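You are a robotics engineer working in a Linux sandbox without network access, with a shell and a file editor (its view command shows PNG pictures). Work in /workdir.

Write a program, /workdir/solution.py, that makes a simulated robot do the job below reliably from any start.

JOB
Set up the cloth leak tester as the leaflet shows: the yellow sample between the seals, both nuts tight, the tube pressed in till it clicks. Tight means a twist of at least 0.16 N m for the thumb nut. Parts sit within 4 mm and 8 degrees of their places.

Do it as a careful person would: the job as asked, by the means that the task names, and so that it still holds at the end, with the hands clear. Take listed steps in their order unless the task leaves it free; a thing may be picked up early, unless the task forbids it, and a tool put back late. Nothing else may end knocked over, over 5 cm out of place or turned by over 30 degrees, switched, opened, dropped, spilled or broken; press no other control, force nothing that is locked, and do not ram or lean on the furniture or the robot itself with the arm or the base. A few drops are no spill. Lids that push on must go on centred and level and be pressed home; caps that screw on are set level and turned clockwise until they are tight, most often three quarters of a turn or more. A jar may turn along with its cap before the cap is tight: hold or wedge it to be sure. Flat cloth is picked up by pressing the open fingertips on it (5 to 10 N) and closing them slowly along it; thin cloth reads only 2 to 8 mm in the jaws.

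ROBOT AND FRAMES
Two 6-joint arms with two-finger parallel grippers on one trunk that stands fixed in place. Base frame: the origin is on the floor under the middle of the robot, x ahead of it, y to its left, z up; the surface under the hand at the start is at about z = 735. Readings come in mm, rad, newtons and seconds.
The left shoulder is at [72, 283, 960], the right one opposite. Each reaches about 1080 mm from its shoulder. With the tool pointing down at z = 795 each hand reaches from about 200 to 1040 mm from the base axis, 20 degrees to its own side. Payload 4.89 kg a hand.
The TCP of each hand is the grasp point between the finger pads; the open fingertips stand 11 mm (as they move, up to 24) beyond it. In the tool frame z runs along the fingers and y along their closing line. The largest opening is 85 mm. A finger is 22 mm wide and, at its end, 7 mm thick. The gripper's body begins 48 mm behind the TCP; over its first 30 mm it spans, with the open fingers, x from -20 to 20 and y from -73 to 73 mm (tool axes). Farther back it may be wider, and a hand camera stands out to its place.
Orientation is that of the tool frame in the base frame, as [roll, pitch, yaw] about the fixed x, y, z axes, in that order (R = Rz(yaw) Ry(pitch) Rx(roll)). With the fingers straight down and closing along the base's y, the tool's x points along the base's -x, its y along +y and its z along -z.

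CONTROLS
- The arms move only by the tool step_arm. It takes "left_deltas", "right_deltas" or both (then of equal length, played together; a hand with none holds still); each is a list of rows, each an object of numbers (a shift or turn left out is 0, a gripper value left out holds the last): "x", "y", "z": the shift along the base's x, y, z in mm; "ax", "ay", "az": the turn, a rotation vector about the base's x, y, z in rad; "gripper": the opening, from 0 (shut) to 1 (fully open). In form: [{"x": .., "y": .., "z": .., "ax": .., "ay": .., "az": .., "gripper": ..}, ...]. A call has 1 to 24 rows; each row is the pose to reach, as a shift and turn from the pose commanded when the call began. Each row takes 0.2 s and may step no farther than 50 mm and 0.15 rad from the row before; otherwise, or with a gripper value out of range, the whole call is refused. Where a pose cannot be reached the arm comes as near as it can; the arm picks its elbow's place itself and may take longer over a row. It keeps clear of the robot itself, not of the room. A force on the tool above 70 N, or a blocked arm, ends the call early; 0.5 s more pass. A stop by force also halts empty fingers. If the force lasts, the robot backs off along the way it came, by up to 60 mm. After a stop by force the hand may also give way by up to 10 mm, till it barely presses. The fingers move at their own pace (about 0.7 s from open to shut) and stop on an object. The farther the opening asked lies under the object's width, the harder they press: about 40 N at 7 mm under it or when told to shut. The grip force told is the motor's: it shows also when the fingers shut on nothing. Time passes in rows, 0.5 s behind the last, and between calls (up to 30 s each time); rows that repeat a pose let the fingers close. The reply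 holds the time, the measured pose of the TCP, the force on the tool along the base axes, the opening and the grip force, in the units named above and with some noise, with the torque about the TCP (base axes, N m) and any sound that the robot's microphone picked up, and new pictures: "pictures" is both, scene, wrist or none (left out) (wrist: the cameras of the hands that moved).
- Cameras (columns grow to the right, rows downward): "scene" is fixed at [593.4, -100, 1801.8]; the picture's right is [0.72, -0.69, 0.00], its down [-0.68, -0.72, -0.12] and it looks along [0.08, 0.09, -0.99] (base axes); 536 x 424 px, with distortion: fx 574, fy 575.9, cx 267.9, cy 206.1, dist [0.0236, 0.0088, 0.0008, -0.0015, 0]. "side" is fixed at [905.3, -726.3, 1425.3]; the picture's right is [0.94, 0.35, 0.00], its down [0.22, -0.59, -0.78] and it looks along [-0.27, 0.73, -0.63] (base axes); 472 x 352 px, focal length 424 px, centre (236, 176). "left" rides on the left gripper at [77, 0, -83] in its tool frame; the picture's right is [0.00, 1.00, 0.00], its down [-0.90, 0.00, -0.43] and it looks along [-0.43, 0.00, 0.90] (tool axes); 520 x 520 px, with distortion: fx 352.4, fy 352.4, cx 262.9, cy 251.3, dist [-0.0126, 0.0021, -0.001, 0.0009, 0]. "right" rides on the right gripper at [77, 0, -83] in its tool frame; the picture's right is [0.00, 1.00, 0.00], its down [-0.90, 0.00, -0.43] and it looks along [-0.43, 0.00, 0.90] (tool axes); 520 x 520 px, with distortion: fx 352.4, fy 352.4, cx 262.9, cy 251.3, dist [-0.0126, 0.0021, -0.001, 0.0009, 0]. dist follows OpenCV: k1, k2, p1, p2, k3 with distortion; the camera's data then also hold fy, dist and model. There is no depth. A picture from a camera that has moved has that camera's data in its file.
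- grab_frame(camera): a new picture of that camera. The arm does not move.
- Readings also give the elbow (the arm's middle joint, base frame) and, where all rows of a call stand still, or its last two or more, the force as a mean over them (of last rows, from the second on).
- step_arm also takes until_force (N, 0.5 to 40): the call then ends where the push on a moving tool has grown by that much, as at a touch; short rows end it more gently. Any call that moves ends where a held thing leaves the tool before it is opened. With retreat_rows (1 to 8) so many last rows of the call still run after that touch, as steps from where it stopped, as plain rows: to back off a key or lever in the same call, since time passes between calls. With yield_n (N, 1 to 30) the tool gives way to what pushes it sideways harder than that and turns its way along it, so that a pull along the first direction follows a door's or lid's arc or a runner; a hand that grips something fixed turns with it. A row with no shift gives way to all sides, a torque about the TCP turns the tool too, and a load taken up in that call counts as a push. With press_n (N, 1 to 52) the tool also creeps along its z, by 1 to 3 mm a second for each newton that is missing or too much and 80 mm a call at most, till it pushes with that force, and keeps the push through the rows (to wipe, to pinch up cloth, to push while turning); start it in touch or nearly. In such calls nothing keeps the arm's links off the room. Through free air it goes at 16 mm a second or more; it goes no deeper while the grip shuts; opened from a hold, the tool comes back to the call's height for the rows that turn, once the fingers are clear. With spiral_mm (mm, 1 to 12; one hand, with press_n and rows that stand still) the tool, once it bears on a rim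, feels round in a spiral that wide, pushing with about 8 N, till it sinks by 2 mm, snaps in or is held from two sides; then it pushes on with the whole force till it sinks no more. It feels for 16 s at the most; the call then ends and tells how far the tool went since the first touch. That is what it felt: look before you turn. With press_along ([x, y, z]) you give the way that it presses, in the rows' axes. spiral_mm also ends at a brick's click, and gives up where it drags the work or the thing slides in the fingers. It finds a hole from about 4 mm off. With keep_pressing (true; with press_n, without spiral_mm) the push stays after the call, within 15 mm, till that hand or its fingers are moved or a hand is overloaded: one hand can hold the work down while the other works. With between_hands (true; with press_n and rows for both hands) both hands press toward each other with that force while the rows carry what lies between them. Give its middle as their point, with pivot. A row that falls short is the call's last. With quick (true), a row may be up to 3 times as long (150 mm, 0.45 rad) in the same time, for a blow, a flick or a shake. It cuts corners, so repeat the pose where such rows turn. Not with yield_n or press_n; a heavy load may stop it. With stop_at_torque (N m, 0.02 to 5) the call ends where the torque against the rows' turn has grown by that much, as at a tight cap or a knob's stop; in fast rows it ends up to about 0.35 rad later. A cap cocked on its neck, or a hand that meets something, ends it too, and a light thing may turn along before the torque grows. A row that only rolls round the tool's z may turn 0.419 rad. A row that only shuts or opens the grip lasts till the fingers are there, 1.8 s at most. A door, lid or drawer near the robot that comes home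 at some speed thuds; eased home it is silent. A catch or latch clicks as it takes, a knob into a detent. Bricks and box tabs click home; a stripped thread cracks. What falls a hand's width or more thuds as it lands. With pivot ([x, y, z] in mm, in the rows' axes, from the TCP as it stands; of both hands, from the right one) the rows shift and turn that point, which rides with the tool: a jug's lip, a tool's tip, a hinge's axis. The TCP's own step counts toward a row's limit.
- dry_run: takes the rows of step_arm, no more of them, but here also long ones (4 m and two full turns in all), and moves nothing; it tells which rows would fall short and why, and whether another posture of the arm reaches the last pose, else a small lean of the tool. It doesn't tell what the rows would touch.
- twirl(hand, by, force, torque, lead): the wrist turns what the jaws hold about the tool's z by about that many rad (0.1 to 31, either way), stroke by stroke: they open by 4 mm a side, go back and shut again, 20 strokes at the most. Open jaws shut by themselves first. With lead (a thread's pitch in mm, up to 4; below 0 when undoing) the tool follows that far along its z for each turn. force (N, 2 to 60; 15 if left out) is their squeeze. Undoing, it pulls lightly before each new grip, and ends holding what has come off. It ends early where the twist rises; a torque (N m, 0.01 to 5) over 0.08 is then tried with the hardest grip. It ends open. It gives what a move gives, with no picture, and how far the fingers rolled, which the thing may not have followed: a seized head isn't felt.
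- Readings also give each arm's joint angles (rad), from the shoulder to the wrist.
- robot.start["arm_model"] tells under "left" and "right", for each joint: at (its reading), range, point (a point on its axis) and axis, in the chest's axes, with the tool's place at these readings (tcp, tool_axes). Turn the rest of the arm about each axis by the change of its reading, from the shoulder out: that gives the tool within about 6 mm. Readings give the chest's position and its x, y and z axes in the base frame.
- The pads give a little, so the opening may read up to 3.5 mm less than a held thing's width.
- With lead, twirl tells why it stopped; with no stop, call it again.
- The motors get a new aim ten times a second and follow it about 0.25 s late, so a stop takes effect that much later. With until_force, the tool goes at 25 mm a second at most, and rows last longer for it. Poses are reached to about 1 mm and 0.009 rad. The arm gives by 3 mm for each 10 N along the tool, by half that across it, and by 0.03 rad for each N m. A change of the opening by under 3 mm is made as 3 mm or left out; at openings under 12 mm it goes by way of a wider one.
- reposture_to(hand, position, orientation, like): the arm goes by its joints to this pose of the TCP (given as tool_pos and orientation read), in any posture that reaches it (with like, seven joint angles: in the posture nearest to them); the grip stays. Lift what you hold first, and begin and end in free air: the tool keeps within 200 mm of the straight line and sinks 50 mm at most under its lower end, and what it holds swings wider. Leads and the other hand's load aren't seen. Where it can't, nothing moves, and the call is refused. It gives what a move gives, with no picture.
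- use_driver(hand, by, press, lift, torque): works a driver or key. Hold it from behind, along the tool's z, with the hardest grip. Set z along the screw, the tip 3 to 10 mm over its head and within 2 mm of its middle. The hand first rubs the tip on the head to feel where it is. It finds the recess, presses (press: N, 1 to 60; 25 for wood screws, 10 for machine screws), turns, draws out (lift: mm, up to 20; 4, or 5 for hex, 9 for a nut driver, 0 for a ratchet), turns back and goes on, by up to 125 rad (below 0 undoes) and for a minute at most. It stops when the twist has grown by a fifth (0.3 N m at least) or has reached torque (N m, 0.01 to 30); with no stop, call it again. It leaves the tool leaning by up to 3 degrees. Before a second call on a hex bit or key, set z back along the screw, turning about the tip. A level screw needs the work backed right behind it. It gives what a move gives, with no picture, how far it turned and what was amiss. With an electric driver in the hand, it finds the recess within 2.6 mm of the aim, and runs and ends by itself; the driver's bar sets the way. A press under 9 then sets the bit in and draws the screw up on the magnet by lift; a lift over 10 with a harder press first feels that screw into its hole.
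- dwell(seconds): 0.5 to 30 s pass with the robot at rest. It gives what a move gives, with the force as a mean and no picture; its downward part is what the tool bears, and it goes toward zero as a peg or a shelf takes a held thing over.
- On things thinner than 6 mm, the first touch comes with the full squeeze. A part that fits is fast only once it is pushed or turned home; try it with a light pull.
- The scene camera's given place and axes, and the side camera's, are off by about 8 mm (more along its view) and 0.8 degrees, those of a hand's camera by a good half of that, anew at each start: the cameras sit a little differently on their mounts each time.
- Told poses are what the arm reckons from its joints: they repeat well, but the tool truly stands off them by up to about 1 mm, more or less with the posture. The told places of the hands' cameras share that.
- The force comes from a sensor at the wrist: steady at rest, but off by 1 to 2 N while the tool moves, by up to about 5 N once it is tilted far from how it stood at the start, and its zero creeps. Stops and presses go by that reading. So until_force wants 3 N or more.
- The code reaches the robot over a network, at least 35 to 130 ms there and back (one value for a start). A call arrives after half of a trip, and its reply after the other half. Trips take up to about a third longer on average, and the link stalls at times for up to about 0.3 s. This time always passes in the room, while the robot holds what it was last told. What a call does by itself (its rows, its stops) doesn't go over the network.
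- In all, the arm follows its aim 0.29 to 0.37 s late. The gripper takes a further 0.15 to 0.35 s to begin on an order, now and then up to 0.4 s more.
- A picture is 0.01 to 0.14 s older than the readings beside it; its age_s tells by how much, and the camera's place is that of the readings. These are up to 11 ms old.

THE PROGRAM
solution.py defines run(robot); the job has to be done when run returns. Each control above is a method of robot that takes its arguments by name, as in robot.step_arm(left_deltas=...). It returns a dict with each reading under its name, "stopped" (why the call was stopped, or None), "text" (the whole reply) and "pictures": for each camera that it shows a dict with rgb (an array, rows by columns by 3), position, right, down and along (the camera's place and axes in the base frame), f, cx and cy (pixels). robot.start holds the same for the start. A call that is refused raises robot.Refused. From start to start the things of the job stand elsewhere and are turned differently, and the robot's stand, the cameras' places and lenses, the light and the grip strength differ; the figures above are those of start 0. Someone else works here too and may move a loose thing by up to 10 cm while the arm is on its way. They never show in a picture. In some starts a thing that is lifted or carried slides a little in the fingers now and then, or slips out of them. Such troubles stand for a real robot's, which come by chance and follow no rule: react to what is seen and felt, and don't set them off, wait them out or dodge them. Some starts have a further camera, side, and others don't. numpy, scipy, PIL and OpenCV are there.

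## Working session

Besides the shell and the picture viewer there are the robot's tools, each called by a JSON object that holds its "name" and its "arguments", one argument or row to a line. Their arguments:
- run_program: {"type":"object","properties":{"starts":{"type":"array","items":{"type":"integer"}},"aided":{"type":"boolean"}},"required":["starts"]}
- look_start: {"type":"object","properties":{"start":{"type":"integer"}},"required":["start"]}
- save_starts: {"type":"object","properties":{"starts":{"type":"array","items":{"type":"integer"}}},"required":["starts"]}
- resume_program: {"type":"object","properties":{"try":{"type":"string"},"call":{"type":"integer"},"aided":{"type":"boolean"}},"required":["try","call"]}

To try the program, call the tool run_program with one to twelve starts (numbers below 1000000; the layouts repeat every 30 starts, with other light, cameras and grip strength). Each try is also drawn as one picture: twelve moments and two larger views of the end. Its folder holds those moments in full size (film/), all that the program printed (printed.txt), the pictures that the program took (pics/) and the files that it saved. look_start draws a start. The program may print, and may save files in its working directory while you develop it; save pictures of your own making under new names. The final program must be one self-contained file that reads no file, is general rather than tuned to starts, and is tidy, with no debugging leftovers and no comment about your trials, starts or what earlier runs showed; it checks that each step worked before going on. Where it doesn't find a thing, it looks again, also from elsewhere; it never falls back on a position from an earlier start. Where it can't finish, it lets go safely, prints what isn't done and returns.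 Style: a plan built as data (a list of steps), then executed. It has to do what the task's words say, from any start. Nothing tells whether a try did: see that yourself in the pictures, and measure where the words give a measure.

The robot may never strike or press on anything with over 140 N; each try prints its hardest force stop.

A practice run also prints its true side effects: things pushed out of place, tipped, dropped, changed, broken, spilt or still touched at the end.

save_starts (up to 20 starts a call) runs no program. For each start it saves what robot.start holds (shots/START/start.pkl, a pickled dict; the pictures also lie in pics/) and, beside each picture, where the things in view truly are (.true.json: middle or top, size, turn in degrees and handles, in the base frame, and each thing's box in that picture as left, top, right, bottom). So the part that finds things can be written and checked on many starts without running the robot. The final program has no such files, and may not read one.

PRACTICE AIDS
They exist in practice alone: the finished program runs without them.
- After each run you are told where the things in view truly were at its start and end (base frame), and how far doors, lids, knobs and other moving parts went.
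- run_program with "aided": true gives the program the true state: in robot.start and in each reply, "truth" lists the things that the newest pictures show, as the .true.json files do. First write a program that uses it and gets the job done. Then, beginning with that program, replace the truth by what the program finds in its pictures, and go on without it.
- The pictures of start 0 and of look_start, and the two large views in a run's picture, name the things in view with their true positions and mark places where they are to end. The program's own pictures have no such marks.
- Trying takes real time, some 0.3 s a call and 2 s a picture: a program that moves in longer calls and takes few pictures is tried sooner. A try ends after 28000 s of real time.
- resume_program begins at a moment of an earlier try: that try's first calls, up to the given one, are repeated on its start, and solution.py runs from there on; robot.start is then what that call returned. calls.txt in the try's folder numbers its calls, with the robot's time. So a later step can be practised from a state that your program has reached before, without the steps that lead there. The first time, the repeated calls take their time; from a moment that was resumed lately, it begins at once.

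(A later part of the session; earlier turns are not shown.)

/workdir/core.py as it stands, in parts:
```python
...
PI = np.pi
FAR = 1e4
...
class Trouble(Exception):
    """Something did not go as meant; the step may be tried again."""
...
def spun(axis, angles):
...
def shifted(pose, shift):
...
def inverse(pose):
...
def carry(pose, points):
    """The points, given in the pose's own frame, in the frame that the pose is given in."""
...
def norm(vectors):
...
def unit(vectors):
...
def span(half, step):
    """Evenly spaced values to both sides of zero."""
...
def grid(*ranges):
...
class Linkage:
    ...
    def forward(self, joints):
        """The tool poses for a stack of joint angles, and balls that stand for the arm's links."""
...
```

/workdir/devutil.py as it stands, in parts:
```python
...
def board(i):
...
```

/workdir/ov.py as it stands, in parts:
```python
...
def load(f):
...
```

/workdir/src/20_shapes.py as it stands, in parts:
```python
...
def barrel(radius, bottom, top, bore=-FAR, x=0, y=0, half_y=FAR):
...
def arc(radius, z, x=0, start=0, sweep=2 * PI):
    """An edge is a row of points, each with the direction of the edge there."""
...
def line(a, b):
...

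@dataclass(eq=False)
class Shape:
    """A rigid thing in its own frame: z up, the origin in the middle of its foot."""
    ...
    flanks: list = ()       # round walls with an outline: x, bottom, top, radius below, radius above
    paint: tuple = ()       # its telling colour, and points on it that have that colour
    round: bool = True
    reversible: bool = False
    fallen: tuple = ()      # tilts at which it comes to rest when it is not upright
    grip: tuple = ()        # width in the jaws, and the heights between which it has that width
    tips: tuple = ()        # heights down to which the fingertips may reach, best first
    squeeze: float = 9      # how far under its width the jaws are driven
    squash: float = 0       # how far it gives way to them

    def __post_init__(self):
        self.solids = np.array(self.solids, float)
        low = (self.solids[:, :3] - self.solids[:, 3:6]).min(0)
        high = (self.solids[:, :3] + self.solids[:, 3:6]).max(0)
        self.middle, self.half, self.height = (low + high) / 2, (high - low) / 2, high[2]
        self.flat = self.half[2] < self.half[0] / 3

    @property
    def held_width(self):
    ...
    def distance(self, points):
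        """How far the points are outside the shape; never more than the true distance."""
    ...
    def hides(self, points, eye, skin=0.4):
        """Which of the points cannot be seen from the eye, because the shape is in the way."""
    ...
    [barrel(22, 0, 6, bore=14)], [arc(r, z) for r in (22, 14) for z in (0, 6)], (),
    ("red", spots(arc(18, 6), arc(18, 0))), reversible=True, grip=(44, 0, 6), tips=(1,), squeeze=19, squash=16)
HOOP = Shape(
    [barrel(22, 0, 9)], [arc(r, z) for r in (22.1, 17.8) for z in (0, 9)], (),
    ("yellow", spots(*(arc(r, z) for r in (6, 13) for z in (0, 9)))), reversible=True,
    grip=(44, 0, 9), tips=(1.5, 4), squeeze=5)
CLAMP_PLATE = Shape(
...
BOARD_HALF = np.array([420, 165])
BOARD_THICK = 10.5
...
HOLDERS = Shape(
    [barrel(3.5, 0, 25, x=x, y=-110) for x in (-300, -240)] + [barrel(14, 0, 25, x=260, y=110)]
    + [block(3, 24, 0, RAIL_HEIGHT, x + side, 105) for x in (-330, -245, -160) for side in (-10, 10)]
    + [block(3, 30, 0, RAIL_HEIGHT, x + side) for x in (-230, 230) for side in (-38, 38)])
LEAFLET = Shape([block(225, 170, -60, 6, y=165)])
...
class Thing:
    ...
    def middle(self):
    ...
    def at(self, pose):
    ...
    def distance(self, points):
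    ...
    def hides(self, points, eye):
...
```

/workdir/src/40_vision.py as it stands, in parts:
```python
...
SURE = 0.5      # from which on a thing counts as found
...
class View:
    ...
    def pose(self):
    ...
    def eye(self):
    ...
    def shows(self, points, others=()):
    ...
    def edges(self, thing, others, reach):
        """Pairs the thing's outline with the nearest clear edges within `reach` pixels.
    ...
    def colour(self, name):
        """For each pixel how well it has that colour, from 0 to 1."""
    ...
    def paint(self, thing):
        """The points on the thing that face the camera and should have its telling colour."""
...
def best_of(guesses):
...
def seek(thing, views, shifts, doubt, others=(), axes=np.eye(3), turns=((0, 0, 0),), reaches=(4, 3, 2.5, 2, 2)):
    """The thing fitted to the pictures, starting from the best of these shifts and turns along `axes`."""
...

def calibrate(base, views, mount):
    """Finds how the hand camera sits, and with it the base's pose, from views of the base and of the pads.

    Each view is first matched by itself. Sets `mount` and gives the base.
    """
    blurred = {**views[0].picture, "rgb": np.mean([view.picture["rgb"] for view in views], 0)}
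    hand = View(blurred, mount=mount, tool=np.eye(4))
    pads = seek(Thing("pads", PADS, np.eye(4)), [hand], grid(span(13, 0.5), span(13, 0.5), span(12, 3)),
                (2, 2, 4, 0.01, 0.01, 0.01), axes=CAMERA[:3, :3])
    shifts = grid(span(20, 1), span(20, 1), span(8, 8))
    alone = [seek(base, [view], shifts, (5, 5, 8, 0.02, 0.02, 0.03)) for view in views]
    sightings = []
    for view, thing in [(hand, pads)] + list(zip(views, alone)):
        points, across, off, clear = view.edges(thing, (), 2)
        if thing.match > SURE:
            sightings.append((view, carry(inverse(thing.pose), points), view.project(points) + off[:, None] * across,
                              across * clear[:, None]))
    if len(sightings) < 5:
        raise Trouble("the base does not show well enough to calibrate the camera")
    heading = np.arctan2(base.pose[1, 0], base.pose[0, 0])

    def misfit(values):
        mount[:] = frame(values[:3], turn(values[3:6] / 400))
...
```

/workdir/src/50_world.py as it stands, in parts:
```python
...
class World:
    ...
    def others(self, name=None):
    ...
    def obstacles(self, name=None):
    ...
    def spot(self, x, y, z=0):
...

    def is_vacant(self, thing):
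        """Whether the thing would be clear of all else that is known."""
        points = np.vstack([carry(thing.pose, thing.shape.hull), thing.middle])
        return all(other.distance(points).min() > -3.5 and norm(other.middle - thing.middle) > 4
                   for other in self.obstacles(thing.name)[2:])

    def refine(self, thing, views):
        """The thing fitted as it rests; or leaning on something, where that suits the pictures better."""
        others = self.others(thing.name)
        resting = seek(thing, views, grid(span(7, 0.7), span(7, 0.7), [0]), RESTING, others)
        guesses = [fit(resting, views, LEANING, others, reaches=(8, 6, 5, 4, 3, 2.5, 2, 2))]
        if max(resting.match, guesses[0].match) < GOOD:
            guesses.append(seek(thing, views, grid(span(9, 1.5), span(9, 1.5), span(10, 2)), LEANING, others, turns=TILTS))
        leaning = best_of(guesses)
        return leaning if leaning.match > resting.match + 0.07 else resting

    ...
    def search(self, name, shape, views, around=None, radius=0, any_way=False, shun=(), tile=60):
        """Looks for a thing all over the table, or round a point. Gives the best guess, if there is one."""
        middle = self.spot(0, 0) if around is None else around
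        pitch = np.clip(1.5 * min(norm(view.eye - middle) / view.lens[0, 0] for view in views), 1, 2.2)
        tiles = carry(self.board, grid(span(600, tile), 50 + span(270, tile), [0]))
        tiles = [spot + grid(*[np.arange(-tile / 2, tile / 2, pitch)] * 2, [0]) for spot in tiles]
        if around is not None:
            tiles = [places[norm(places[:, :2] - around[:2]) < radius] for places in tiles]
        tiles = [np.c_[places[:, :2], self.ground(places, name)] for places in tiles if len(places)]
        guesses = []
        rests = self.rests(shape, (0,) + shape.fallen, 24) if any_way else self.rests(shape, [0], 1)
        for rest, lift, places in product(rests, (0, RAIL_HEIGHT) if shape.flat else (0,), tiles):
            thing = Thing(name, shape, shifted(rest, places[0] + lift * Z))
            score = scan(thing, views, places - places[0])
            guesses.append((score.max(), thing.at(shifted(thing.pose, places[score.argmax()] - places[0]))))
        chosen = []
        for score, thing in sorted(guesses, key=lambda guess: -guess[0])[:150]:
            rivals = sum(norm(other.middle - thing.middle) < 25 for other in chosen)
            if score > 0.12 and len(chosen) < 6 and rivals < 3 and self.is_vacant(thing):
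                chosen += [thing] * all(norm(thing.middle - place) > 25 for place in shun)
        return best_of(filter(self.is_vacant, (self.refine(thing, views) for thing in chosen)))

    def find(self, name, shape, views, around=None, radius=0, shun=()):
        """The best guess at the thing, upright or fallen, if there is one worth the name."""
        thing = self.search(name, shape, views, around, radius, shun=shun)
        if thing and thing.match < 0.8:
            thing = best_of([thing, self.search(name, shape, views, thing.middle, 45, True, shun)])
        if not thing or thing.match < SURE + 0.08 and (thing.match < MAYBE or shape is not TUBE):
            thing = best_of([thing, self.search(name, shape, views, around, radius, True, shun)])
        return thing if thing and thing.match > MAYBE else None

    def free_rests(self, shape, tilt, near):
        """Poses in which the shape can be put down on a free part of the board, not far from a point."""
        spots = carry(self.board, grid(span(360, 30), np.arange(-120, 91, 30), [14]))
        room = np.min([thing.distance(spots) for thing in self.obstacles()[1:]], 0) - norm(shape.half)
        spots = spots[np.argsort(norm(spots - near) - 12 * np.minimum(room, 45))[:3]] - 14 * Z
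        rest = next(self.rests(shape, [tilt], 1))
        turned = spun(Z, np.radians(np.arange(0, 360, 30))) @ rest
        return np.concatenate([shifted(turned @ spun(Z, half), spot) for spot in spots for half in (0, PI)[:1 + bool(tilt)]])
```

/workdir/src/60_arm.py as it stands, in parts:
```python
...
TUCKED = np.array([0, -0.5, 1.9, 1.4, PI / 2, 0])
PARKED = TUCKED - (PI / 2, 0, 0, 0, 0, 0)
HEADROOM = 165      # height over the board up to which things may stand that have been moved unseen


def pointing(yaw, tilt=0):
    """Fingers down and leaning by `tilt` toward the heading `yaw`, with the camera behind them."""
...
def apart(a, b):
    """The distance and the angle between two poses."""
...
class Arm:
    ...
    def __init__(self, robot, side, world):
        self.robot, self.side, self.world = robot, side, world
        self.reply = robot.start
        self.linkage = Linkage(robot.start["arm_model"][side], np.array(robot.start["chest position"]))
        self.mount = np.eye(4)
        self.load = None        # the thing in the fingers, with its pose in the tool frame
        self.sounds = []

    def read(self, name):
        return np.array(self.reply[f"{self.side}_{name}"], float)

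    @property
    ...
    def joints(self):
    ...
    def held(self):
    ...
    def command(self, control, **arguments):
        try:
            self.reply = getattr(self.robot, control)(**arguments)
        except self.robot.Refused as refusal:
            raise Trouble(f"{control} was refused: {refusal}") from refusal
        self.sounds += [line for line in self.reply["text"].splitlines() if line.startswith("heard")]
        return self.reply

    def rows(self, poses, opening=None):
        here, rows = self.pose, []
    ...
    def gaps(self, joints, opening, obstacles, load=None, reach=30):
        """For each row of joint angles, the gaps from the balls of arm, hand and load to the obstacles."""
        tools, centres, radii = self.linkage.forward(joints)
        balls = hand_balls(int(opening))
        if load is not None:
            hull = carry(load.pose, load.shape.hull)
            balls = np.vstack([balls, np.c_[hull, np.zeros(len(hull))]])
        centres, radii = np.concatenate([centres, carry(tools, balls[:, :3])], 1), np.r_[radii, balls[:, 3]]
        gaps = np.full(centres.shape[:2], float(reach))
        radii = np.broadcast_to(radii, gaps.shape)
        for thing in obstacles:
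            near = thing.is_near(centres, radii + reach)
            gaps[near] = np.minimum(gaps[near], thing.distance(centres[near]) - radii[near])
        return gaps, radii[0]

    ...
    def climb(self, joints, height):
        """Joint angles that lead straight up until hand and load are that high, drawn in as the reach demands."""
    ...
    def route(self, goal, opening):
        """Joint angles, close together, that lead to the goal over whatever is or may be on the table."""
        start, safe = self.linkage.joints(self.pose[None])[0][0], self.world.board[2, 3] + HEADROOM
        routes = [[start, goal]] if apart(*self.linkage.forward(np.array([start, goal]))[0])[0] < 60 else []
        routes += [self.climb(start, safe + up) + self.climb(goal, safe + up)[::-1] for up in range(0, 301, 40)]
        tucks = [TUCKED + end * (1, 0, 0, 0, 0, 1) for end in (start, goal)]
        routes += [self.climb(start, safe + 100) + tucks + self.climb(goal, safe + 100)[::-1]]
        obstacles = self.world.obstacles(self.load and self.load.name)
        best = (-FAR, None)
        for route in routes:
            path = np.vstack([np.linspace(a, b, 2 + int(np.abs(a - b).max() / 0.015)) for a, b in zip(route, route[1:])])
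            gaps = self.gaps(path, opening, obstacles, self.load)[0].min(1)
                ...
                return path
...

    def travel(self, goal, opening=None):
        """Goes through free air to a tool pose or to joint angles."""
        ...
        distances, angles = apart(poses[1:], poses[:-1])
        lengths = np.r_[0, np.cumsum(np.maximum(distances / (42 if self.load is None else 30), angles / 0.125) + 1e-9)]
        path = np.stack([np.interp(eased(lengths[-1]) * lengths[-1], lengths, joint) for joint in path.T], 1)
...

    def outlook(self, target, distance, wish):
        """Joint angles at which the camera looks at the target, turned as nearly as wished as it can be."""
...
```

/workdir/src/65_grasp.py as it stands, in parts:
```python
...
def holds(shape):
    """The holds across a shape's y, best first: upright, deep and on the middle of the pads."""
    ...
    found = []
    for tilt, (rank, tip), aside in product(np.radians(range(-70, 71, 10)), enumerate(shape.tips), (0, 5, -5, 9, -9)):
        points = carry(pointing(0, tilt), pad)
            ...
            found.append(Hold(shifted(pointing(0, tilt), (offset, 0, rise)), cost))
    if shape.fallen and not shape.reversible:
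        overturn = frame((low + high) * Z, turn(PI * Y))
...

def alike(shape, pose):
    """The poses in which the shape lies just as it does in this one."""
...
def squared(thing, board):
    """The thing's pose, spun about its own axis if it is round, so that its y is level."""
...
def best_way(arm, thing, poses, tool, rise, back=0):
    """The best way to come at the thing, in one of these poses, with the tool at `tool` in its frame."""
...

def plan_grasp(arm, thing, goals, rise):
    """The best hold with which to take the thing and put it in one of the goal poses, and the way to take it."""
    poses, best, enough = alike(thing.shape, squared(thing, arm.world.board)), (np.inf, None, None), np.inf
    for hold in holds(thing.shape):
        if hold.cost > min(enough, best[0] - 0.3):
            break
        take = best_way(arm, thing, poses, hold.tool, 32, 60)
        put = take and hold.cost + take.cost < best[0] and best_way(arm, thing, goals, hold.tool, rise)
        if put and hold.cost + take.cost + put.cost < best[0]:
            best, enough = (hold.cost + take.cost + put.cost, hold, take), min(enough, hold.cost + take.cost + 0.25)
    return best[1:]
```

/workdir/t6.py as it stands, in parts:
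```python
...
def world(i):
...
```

```bash
cd /workdir && cp -r src src_v1 && cat > edit.py <<'EOF'
def sub(path,a,b):
    path='/workdir/src/'+path
    s=open(path).read(); assert s.count(a)==1,(path,a,s.count(a)); open(path,'w').write(s.replace(a,b))
def between(path,a,b,new):
    """replace from the start of a up to the start of b"""
    path='/workdir/src/'+path
    s=open(path).read(); assert s.count(a)==1,(path,a,s.count(a)); i=s.index(a); j=s.index(b,i+1) if b else len(s)
    open(path,'w').write(s[:i]+new+s[j:])
EOF
python3 - <<'EOF'
from edit import *
# ---- shapes
sub('20_shapes.py','''    squash: float = 0       # how far it gives way to them
''','''    squash: float = 0       # how far it gives way to them
    lean: float = 1.5       # how much is lost for each rad by which the fingers lean
''')
sub('20_shapes.py','''    ("red", spots(arc(18, 6), arc(18, 0))), reversible=True, grip=(44, 0, 6), tips=(1,), squeeze=19, squash=16)''',
'''    ("red", spots(arc(18, 6), arc(18, 0))), reversible=True,
    grip=(44, 0, 6), tips=(1,), squeeze=19, squash=16, lean=6)''')
sub('20_shapes.py','''    grip=(44, 0, 9), tips=(1.5, 4), squeeze=5)''','''    grip=(44, 0, 9), tips=(1.5, 4), squeeze=5, lean=3)''')
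sub('20_shapes.py','''    [barrel(3.5, 0, 25, x=x, y=-110) for x in (-300, -240)] + [barrel(14, 0, 25, x=260, y=110)]
''','''    [barrel(3.5, 0, 25, x=x, y=-110) for x in (-300, -240)]
    + [barrel(9, 0, 25, x=170, y=110), barrel(14, 0, 25, x=260, y=110)]
''')
# ---- vision
sub('40_vision.py','def calibrate(base, views, mount):','def calibrate(base, views, mount, others):')
sub('40_vision.py','''    alone = [seek(base, [view], shifts, (5, 5, 8, 0.02, 0.02, 0.03)) for view in views]''','''    alone = [seek(base, [view], shifts, (5, 5, 8, 0.02, 0.02, 0.03), others) for view in views]''')
sub('40_vision.py','''        points, across, off, clear = view.edges(thing, (), 2)
        if thing.match > SURE:''','''        points, across, off, clear = view.edges(thing, () if view is hand else others, 2)
        if thing.match > SURE:''')
# ---- world
between('50_world.py','    def is_vacant(','    def refine(','''    def room(self, points, name=None):
        """How much bare board there is round each of the points, as seen from above."""
        local = carry(inverse(self.board), points) * (1, 1, 0) + 12 * Z
        to_edge = (BOARD_HALF + 25 - np.abs(local[..., :2])).min(-1)
        return np.min([to_edge] + [thing.distance(carry(self.board, local)) for thing in self.obstacles(name)[1:]], 0)

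    def is_possible(self, thing):
        """Whether the thing would be over the table and clear of all else that is known."""
        furniture, _, *obstacles = self.obstacles(thing.name)
        points = np.vstack([carry(thing.pose, thing.shape.hull), thing.middle])
        under = np.r_[thing.middle[:2], self.board[2, 3] - 3 * BOARD_THICK]
        return furniture.distance(under[None])[0] < -5 and all(
            other.distance(points).min() > -3.5 and norm(other.middle - thing.middle) > 4 for other in obstacles)

    def exposure(self, thing, views):
        """The largest share of the thing that a view shows against the table, and not against its own colour."""
        furniture, _, leaflet = self.obstacles()[:3]
        masks = [leaflet] + [other for other in self.others(thing.name) if other.shape.paint[0] == thing.shape.paint[0]]
        shares = [0]
        for view in views:
            points = view.paint(thing)
            if len(points):
                beyond = points + 400 * unit(points - view.eye)
                shares.append((view.shows(beyond, masks) & furniture.hides(beyond, view.eye)).mean())
        return max(shares)

''')
between('50_world.py','        chosen = []\n','    def find(','''        chosen = []
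        for score, thing in sorted(guesses, key=lambda guess: -guess[0])[:200]:
            rivals = sum(norm(other.middle - thing.middle) < 25 for other in chosen)
            if (score > 0.12 and len(chosen) < 8 and rivals < 3 and all(norm(thing.middle - place) > 25 for place in shun)
                    and self.is_possible(thing) and self.exposure(thing, views) > 0.3):
                chosen.append(thing)
        chosen = list(filter(self.is_possible, (self.refine(thing, views) for thing in chosen)))
        for thing in chosen:
            thing.match *= min(1, self.exposure(thing, views) / 0.6)
        return best_of(chosen)

''')
between('50_world.py','    def free_rests(',None,'''    def free_rests(self, thing, rest):
        """Poses in which the thing can be put down, resting so, on bare board in front of the tester."""
        spots = carry(self.board, grid(span(360, 30), np.arange(-120, 91, 30), [0]))
        room = self.room(spots, thing.name) - norm(thing.shape.half)
        spots = spots[np.argsort(norm(spots - self.spot(0, -80)) - 12 * np.minimum(room, 45))[:3]]
        turned = spun(Z, np.radians(np.arange(0, 360, 30))) @ rest
        return np.concatenate([shifted(turned, spot) for spot in spots])

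''')
# ---- arm
sub('60_arm.py','''PARKED = TUCKED - (PI / 2, 0, 0, 0, 0, 0)
HEADROOM = 165      # height over the board up to which things may stand that have been moved unseen
''','''PARKED = np.array([-1.75, -0.1, 0.95, 0.85, PI / 2, 0])
HEADROOM = 165      # the empty hand stays this high over the board, clear even of what was moved unseen
LOW_CARRY = 50      # a part is carried this low where the way is clear, so that it cannot fall far
''')
sub('60_arm.py','''        self.mount = np.eye(4)
        self.load = None        # the thing in the fingers, with its pose in the tool frame
        self.sounds = []
''','''        self.mount = np.eye(4)
        self.load = None        # the thing in the fingers, with its pose in the tool frame
        self.sounds = []
        _, (centres,), radii = self.linkage.forward(PARKED[None])
        balls = [*zip(centres, radii + 30), (np.diag(self.linkage.mirror)[:3] * self.linkage.origin, 130)]
        self.neighbour = Thing("parked arm", Shape([barrel(r, z - r, z + r, x=x, y=-y) for (x, y, z), r in balls]), np.eye(4))
''')
sub('60_arm.py','''if line.startswith("heard")]
''','''if line.startswith("heard")]
        if self.load and not self.is_gripping:
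            raise Trouble(f"the {self.load.name} left the fingers")
''')
sub('60_arm.py','''        for thing in obstacles:
            near''','''        for thing in [*obstacles, self.neighbour]:
            near''')
between('60_arm.py','        start, safe = self.linkage.joints','        obstacles = self.world.obstacles(self.load and','''        start, board = self.linkage.joints(self.pose[None])[0][0], self.world.board[2, 3]
        heights = board + np.arange(LOW_CARRY if self.load else HEADROOM, 480, 30)
        tucks = [TUCKED + end * (1, 0, 0, 0, 0, 1) for end in (start, goal)]
        routes = [[start, goal]] if apart(*self.linkage.forward(np.array([start, goal]))[0])[0] < 60 else []
        routes += [self.climb(start, height) + self.climb(goal, height)[::-1] for height in heights]
        routes += [self.climb(start, board + 270) + tucks + self.climb(goal, board + 270)[::-1]]
''')
sub('60_arm.py','''(42 if self.load is None else 30)''','''(20 if self.load else 42)''')
sub('60_arm.py','''    def outlook(self''','''    def convey(self, goal):
        """Carries the load to a tool pose: as far as it can low and over bare board, and only then up and in."""
        start, end = self.held.middle, self.load.at(goal @ self.load.pose).middle
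        low = self.world.board[2, 3] + LOW_CARRY - carry(goal @ self.load.pose, self.load.shape.hull)[:, 2].min()
        shifts = grid(span(150, 30), span(150, 30), [min(low, 0)])
        corners, risk = [start, end + shifts, end + shifts * (1, 1, 0), end], 0
        for a, b, weight in zip(corners, corners[1:], (1, 2, 2)):
            room = self.world.room(np.linspace(a + 0 * b, b + 0 * a, 20), self.load.name) - self.load.shape.half[1]
            risk = risk + weight * norm(b - a) * (1 + 5 * np.clip(1.3 - room / 35, 0, 1).mean(0))
        gates, within = self.linkage.joints(shifted(goal, shifts))
        within &= self.gaps(gates, self.opening, self.world.obstacles(self.load.name), self.load)[0].min(1) > 22
        best = np.where(within, risk, np.inf).argmin()
        if within[best] and norm(end - start) > 130 and norm(shifts[best]) > 40:
            self.travel(gates[best])
        self.travel(goal)

    def outlook(self''')
# ---- grasps
between('65_grasp.py','    for tilt, (rank, tip), aside in product','    if shape.fallen and not','''    asides = (0, 5, -5, 9, -9) if shape.round else (0, 20, -20, 40, -40)
    for tilt, (rank, tip), aside in product(np.radians(range(-70, 71, 10)), enumerate(shape.tips), asides):
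        points = carry(pointing(0, tilt), pad)
        rise = tip - points[:, 2].min()
        touching = points[(points[:, 2] + rise >= low) & (points[:, 2] + rise <= high)]
        offset = aside - touching[:, 0].mean()
        contact = touching[np.abs(touching[:, 0] + offset) < (0.3 if shape.round else FAR), 2]
        if len(contact) and np.ptp(contact) >= min(0.45 * (high - low), 9):
            cost = shape.lean * abs(tilt) + 0.3 * rank + 0.9 * abs(aside) / max(asides)
            found.append(Hold(shifted(pointing(0, tilt), (offset, 0, rise)), cost))
''')
between('65_grasp.py','def plan_grasp(',None,'''def plan_grasp(arm, thing, goals, rise):
    """The way to take the thing with which it can best be put in one of the goal poses."""
    poses, best, enough = alike(thing.shape, squared(thing, arm.world.board)), None, np.inf
    for hold in holds(thing.shape):
        least = best.cost if best else np.inf
        if hold.cost > min(enough, least - 0.3):
            break
        take = best_way(arm, thing, poses, hold.tool, LIFT, 60)
        put = take and hold.cost + take.cost < least and best_way(arm, thing, goals, hold.tool, rise)
        if put and hold.cost + take.cost + put.cost < least:
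            best = replace(take, cost=hold.cost + take.cost + put.cost)
            enough = min(enough, hold.cost + take.cost + 0.25)
    return best


''')
sub('65_grasp.py','''@dataclass(eq=False)
class Hold:''','''LIFT = 32           # takes any part clear of its holder


@dataclass(eq=False)
class Hold:''')
EOF
cat t6.py
```

```text
import sys,time
from core import *
import devutil as D
NAMES={'well':'well plate','clamp':'clamp plate','seal':'seal ring','hoop':'cloth sample hoop','tube':'sight tube','funnel':'funnel','cup':'drip cup','nut':'thumb nut','sleeve':'leg sleeve'}
class R: pass
def world(i):
    W=World(); o,a=D.board(i); W.board=frame((*o,745.5),turn(a*Z)); W.things['base']=Thing('base',BASE,W.board@BASE_ON_BOARD)
    T=D.truth(i)
    for s in [s for s in PLAN if s.action=='put']:
        t=next((t for t in T if t['name']==NAMES[s.part.split()[0]]),None)
        if t is None: print('missing',s.part); continue
        T.remove(t); Rm=turn(np.radians(t['yaw'])*Z)@turn(np.radians(t['tilt'])*Y)
        c=np.array(t['centre'],float)
        if t['tilt']==0:
            z=c[2]-s.shape.middle[2]; c[2]=min((735,745.5,753.5),key=lambda h:abs(h-z))+s.shape.middle[2]
        elif t['tilt']==90: c[2]=744.5
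        W.things[s.part]=Thing(s.part,s.shape,frame(c,Rm)@frame(-s.shape.middle))
    return W
if __name__=='__main__':
  for i in map(int,sys.argv[1:]):
    r=R(); r.start=D.start(i); W=world(i); A=Arm(r,'right',W); out=''; t0=time.time()
    for s in [s for s in PLAN if s.action=='put']:
        if s.part not in W.things: continue
        th=W.things[s.part]; seat=W.things[s.host].pose@frame(s.seat) if s.host in W.things else None
        if seat is None: continue
        hold,take=plan_grasp(A,th,alike(s.shape,seat),max(s.depth+10,40))
        if hold is None: out+=f' {s.part}:NONE'
        else:
            put=best_way(A,th,alike(s.shape,seat),hold.tool,max(s.depth+10,40))
            tilt=np.degrees(np.arccos(-hold.tool[2,2]))
            if hold.cost>0 or take.cost+put.cost>.7: out+=f' {s.part}:T{tilt:.0f}/{hold.cost:.1f}+{take.cost:.1f}+{put.cost:.1f}'
        th.pose=seat
    print(i,out,'%.0fs'%(time.time()-t0),flush=True)
```

```bash
cd /workdir && wc -l src/* && cat src/10_geometry.py src/20_*.py
```

```text
   86 src/10_geometry.py
  219 src/20_shapes.py
   90 src/30_body.py
  299 src/40_vision.py
  128 src/50_world.py
  237 src/60_arm.py
   96 src/65_grasp.py
   31 src/70_job.py
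  417 src/80_run.py
 1603 total
"""Sets up the cloth leak tester as its leaflet shows.

The parts are known by their shapes. They are found by fitting those shapes to the edges in the
hand camera's pictures, and every part is carried through the same cycle: look, grip, look at it in
the fingers, feel it into its seat, let go, look again. Lengths are in mm, angles in rad.
"""
from dataclasses import dataclass, replace
from functools import cached_property, lru_cache
from itertools import product

import cv2
import numpy as np
from scipy.optimize import least_squares
from scipy.spatial.transform import Rotation

PI = np.pi
FAR = 1e4
X, Y, Z = np.eye(3)


class Trouble(Exception):
    """Something did not go as meant; the step may be tried again."""


# ---------------------------------------------------------------------------------------- geometry

def turn(vector):
    return Rotation.from_rotvec(vector).as_matrix()


def turn_of(rotation):
    return Rotation.from_matrix(rotation).as_rotvec()


def frame(position=(0, 0, 0), rotation=np.eye(3)):
    """A pose, or a stack of poses, as a 4 x 4 matrix."""
    position, rotation = np.asarray(position, float), np.asarray(rotation, float)
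    pose = np.zeros(np.broadcast_shapes(position.shape[:-1], rotation.shape[:-2]) + (4, 4))
    pose[..., :3, :3], pose[..., :3, 3], pose[..., 3, 3] = rotation, position, 1
    return pose


def spun(axis, angles):
    return frame(rotation=turn(np.multiply.outer(angles, axis)))


def shifted(pose, shift):
    return frame(shift) @ pose


def inverse(pose):
    return np.linalg.inv(pose)


def carry(pose, points):
    """The points, given in the pose's own frame, in the frame that the pose is given in."""
    return np.asarray(points) @ np.swapaxes(pose[..., :3, :3], -1, -2) + pose[..., None, :3, 3]


def norm(vectors):
    return np.linalg.norm(vectors, axis=-1)


def unit(vectors):
    return vectors / (norm(vectors)[..., None] + 1e-12)


def angle_between(a, b):
    return np.arccos(np.clip((a * b).sum(-1), -1, 1))


def swing(a, b):
    """The smallest rotation that takes direction a to direction b."""
    return turn(unit(np.cross(a, b)) * angle_between(a, b))


def span(half, step):
    """Evenly spaced values to both sides of zero."""
    count = int(half / step + 0.01)
    return np.arange(-count, count + 1) * step


def grid(*ranges):
    return np.stack(np.meshgrid(*ranges, indexing="ij"), -1).reshape(-1, len(ranges)).astype(float)


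# ------------------------------------------------------------------------------------------ shapes

def block(half_x, half_y, bottom, top, x=0, y=0):
    """A solid is a box cut down to a ring: x, y, z of its middle, half sizes, outer and inner radius."""
    return x, y, (bottom + top) / 2, half_x, half_y, (top - bottom) / 2, FAR, -FAR


def barrel(radius, bottom, top, bore=-FAR, x=0, y=0, half_y=FAR):
    return x, y, (bottom + top) / 2, radius, min(radius, half_y), (top - bottom) / 2, radius, bore


def arc(radius, z, x=0, start=0, sweep=2 * PI):
    """An edge is a row of points, each with the direction of the edge there."""
    count = int(np.clip(radius * sweep / 2.5, 14, 48))
    a = start + (np.arange(count) + 0.5) * sweep / count
    return np.c_[x + radius * np.cos(a), radius * np.sin(a), z + 0 * a, -np.sin(a), np.cos(a), 0 * a]


def line(a, b):
    a, b = np.array(a, float), np.array(b, float)
    count = int(np.clip(norm(b - a) / 2.5, 2, 24))
    along = (np.arange(count)[:, None] + 1) / (count + 1)
    return np.c_[a + along * (b - a), np.tile(unit(b - a), (count, 1))]


def rectangle(half_x, half_y, z):
    corners = [(half_x, half_y, z), (-half_x, half_y, z), (-half_x, -half_y, z), (half_x, -half_y, z)]
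    return np.vstack([line(corners[i - 1], corners[i]) for i in range(4)])


@dataclass(eq=False)
class Shape:
    """A rigid thing in its own frame: z up, the origin in the middle of its foot."""
    solids: list
    edges: list = ()        # sharp edges
    flanks: list = ()       # round walls with an outline: x, bottom, top, radius below, radius above
    paint: tuple = ()       # its telling colour, and points on it that have that colour
    round: bool = True
    reversible: bool = False
    fallen: tuple = ()      # tilts at which it comes to rest when it is not upright
    grip: tuple = ()        # width in the jaws, and the heights between which it has that width
    tips: tuple = ()        # heights down to which the fingertips may reach, best first
    squeeze: float = 9      # how far under its width the jaws are driven
    squash: float = 0       # how far it gives way to them
    lean: float = 1.5       # how much is lost for each rad by which the fingers lean

    def __post_init__(self):
        self.solids = np.array(self.solids, float)
        low = (self.solids[:, :3] - self.solids[:, 3:6]).min(0)
        high = (self.solids[:, :3] + self.solids[:, 3:6]).max(0)
        self.middle, self.half, self.height = (low + high) / 2, (high - low) / 2, high[2]
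        self.flat = self.half[2] < self.half[0] / 3

    @property
    def held_width(self):
        return self.grip[0] - self.squash - 0.5

    def distance(self, points):
        """How far the points are outside the shape; never more than the true distance."""
        offset = points[..., None, :] - self.solids[:, :3]
        out = np.abs(offset) - self.solids[:, 3:6]
        radius = np.hypot(offset[..., 0], offset[..., 1])
        opening = np.sqrt(np.maximum(np.maximum(self.solids[:, 7], 0) ** 2 - self.solids[:, 4] ** 2, 0))
        ring = np.maximum(radius - self.solids[:, 6], self.solids[:, 7] - radius)
        ring = np.where(opening > 0, np.maximum(ring, opening - np.abs(offset[..., 0])), ring)
        side = np.hypot(np.maximum(out[..., 0], 0), np.maximum(out[..., 1], 0))
        side = np.maximum(side + np.minimum(out[..., :2].max(-1), 0), ring)
        outside = np.hypot(np.maximum(side, 0), np.maximum(out[..., 2], 0))
        return (outside + np.minimum(np.maximum(side, out[..., 2]), 0)).min(-1)

    def hides(self, points, eye, skin=0.4):
        """Which of the points cannot be seen from the eye, because the shape is in the way."""
        start = points[:, None] - self.solids[:, :3]
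        way = (eye - points)[:, None] + 1e-9
        half = self.solids[:, 3:6] - skin
        ends = np.stack([(-half - start) / way, (half - start) / way])
        enter, leave = np.maximum(ends.min(0).max(-1), 0), np.minimum(ends.max(0).min(-1), 1)
        length = (way[..., :2] ** 2).sum(-1)
        nearest = -(start[..., :2] * way[..., :2]).sum(-1) / length
        miss = (start[..., :2] ** 2).sum(-1) - nearest ** 2 * length
        outer, inner = (np.sqrt(np.maximum(np.maximum(radius, 0) ** 2 - miss, 0) / length)
                        for radius in (self.solids[:, 6] - skin, self.solids[:, 7] + skin))
        enter, leave = np.maximum(enter, nearest - outer), np.minimum(leave, nearest + outer)
        return ((leave > enter) & ((enter < nearest - inner) | (leave > nearest + inner))).any(1)

    def outline(self, eye):
        """The edges and outlines that show from the eye."""
        rows = list(self.edges)
        for x, bottom, top, below, above in self.flanks:
            radius = below + (above - below) * (eye[2] - bottom) / (top - bottom)
            away = np.hypot(eye[0] - x, eye[1])
            if abs(radius) < 0.8 * away:
                for a in np.arctan2(eye[1], eye[0] - x) + np.arccos(radius / away) * np.array([1, -1]):
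                    out = np.array([np.cos(a), np.sin(a), 0])
                    rows.append(line(x * X + below * out + bottom * Z, x * X + above * out + top * Z))
        rows = np.vstack(rows)
        return rows[~self.hides(rows[:, :3], eye)]

    @cached_property
    def hull(self):
        """Points that span the outside of the shape."""
        points = []
        for x, y, z, half_x, half_y, half_z, radius, _ in self.solids:
            for level in np.linspace(z - half_z, z + half_z, 2 + int(half_z / 15)):
                rim = rectangle(half_x, half_y, level)[::4] if radius == FAR else arc(radius, level)[::3]
                points.append(rim[:, :3] + (x, y, 0))
        return np.vstack(points)


def spots(*edges):
    return np.vstack(edges)[::2, :3]


RODS = (-58, 58)

BASE = Shape(
    [block(85, 55, 0, 15), barrel(31, 15, 21.5, bore=26)] + [barrel(4, 15, 123, x=x) for x in RODS],
    [rectangle(84.6, 54.8, 15), arc(31, 21.5), arc(26, 21.5)], [(x, 25, 120, 3.9, 3.9) for x in RODS],
    ("blue", spots(rectangle(74, 44, 15))), round=False)
CUP = Shape(
    [barrel(25, 0, 45, bore=23.2), barrel(25, 0, 2)],
    [arc(25.2, 45), arc(23.2, 45), arc(24.8, 0)], [(0, 0, 45, 24.9, 25.1)],
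    ("white", spots(arc(24.2, 45), arc(25, 30), arc(25, 15))), fallen=(0.3, PI / 2, PI),
    grip=(50, 8, 45), tips=(24, 32), squeeze=4)
SLEEVE = Shape(
    [barrel(9.5, 0, 55, bore=4.3)],
    [arc(r, z) for r in (9.4, 4.3) for z in (0, 55)], [(0, 0, 55, 9.4, 9.4)],
    ("black", spots(*(arc(9.5, z) for z in (10, 22, 34, 46)), arc(2.5, 55))), reversible=True,
    fallen=(PI / 2,), grip=(19, 0, 55), tips=(41, 33))
WELL_PLATE = Shape(
    [block(72, 28, 0, 8), barrel(27.7, 8, 29.5, bore=23.5, half_y=19.5)]
    + [barrel(9.5, 8, 29.5, bore=4.4, x=x) for x in RODS],
    [rectangle(72, 28, 0), rectangle(72, 28, 7.8), arc(13.9, 7.8)]
    + [arc(r, 29.5, x) for r in (9.5, 4.4) for x in RODS]
    + [arc(r, 29.5, start=a - 0.75, sweep=1.5) for r in (27.7, 23.5) for a in (0, PI)],
    [(x, 8, 29.5, 9.5, 9.5) for x in RODS],
    ("metal", spots(rectangle(42, 22, 8))), round=False, grip=(56, 0, 8), tips=(-3, 0.8, 4))
SEAL = Shape(
    [barrel(22, 0, 6, bore=14)], [arc(r, z) for r in (22, 14) for z in (0, 6)], (),
    ("red", spots(arc(18, 6), arc(18, 0))), reversible=True,
    grip=(44, 0, 6), tips=(1,), squeeze=19, squash=16, lean=6)
HOOP = Shape(
    [barrel(22, 0, 9)], [arc(r, z) for r in (22.1, 17.8) for z in (0, 9)], (),
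    ("yellow", spots(*(arc(r, z) for r in (6, 13) for z in (0, 9)))), reversible=True,
    grip=(44, 0, 9), tips=(1.5, 4), squeeze=5, lean=3)
CLAMP_PLATE = Shape(
    [block(72, 28, 0, 8), barrel(18, 8, 24, bore=13.2)],
    [rectangle(72, 28, 0), rectangle(72, 28, 7.8), arc(18, 23.8), arc(13.2, 23.8), arc(18, 8)]
    + [arc(4.5, 7.8, x) for x in RODS], [(0, 8, 24, 18, 18)],
    ("black", spots(rectangle(42, 22, 8))), round=False, grip=(56, 0, 8), tips=(-3, 0.8, 4))
NUT = Shape(
    [barrel(14.4, 4, 15, bore=4), barrel(8, 0, 4, bore=4)],
    [arc(14.2, 15), arc(4, 15), arc(14.2, 4), arc(8, 0), arc(4, 0)], [(0, 4, 15, 14.3, 14.3)],
    ("brass", spots(arc(7, 15), arc(11, 15), arc(11, 4))), fallen=(PI, PI / 2),
    grip=(28.5, 4, 15), tips=(4, 5.5))
TUBE = Shape(
    [barrel(12.5, 0, 150, bore=9.7)],
    [arc(r, z) for r in (12.4, 9.7) for z in (0, 150)], [(0, z, z + 75, 12.4, 12.4) for z in (0, 75)],
    ("glass", spots(*(arc(12.5, z) for z in (30, 60, 90, 120)))), reversible=True,
    fallen=(PI / 2,), grip=(25, 0, 150), tips=(125, 135), squeeze=7)
FUNNEL = Shape(
    [barrel(8, 0, 20), barrel(12.4, 20, 24), barrel(27.8, 49, 60, bore=25.8)]
    + [barrel(12 + 0.63 * rise, 24 + rise, 29 + rise) for rise in range(0, 25, 5)],
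    [arc(27.8, 60), arc(25.8, 60), arc(7.9, 0)],
    [(0, 0, 20, 8, 8), (0, 24, 49, 12, 27.8), (0, 49, 60, 27.8, 27.8)],
    ("orange", spots(arc(20, 49), arc(27.8, 54), arc(20, 36))), fallen=(1.19, PI),
    grip=(55.6, 49, 60), tips=(44, 48, 50.5), squeeze=5)

# What stands still, in the frame of the work board's top: x along it, y toward the leaflet.
BOARD_HALF = np.array([420, 165])
BOARD_THICK = 10.5
BOARD_TOP = 735 + BOARD_THICK
RAIL_HEIGHT = 8
BASE_ON_BOARD = frame((0, 20, 0))
FURNITURE = Shape([block(*BOARD_HALF, -BOARD_THICK, 0), block(600, 305, -60, -BOARD_THICK, y=100),
                   block(2000, 50, -700, 1500, y=455)])
HOLDERS = Shape(
    [barrel(3.5, 0, 25, x=x, y=-110) for x in (-300, -240)]
    + [barrel(9, 0, 25, x=170, y=110), barrel(14, 0, 25, x=260, y=110)]
    + [block(3, 24, 0, RAIL_HEIGHT, x + side, 105) for x in (-330, -245, -160) for side in (-10, 10)]
    + [block(3, 30, 0, RAIL_HEIGHT, x + side) for x in (-230, 230) for side in (-38, 38)])
LEAFLET = Shape([block(225, 170, -60, 6, y=165)])
LEAFLET_ON_BOARD = frame((0, 178, -BOARD_THICK), turn(0.96 * X))
TRUNK = Shape([block(155, 560, 600, 800, x=25), barrel(60, 800, 1600)])


@dataclass(eq=False)
class Thing:
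    name: str
    shape: Shape
    pose: np.ndarray
    match: float = 0        # how well it agreed with the pictures

    @property
    def middle(self):
        return carry(self.pose, [self.shape.middle])[0]

    def at(self, pose):
        return Thing(self.name, self.shape, pose)

    @property
    def tilt(self):
        """How far it is from upright."""
        tilt = angle_between(self.pose[:3, 2], Z)
        return min(tilt, PI - tilt) if self.shape.reversible else tilt

    def is_near(self, points, reach):
        """Which of the points are within reach of the box round the thing."""
        out = np.abs((points - self.middle) @ self.pose[:3, :3]) - self.shape.half
        return (out[..., 0] < reach) & (out[..., 1] < reach) & (out[..., 2] < reach)

    def distance(self, points):
        return self.shape.distance(carry(inverse(self.pose), points))

    def hides(self, points, eye):
        local = carry(inverse(self.pose), np.vstack([points, eye]))
        return self.shape.hides(local[:-1], local[-1])
```

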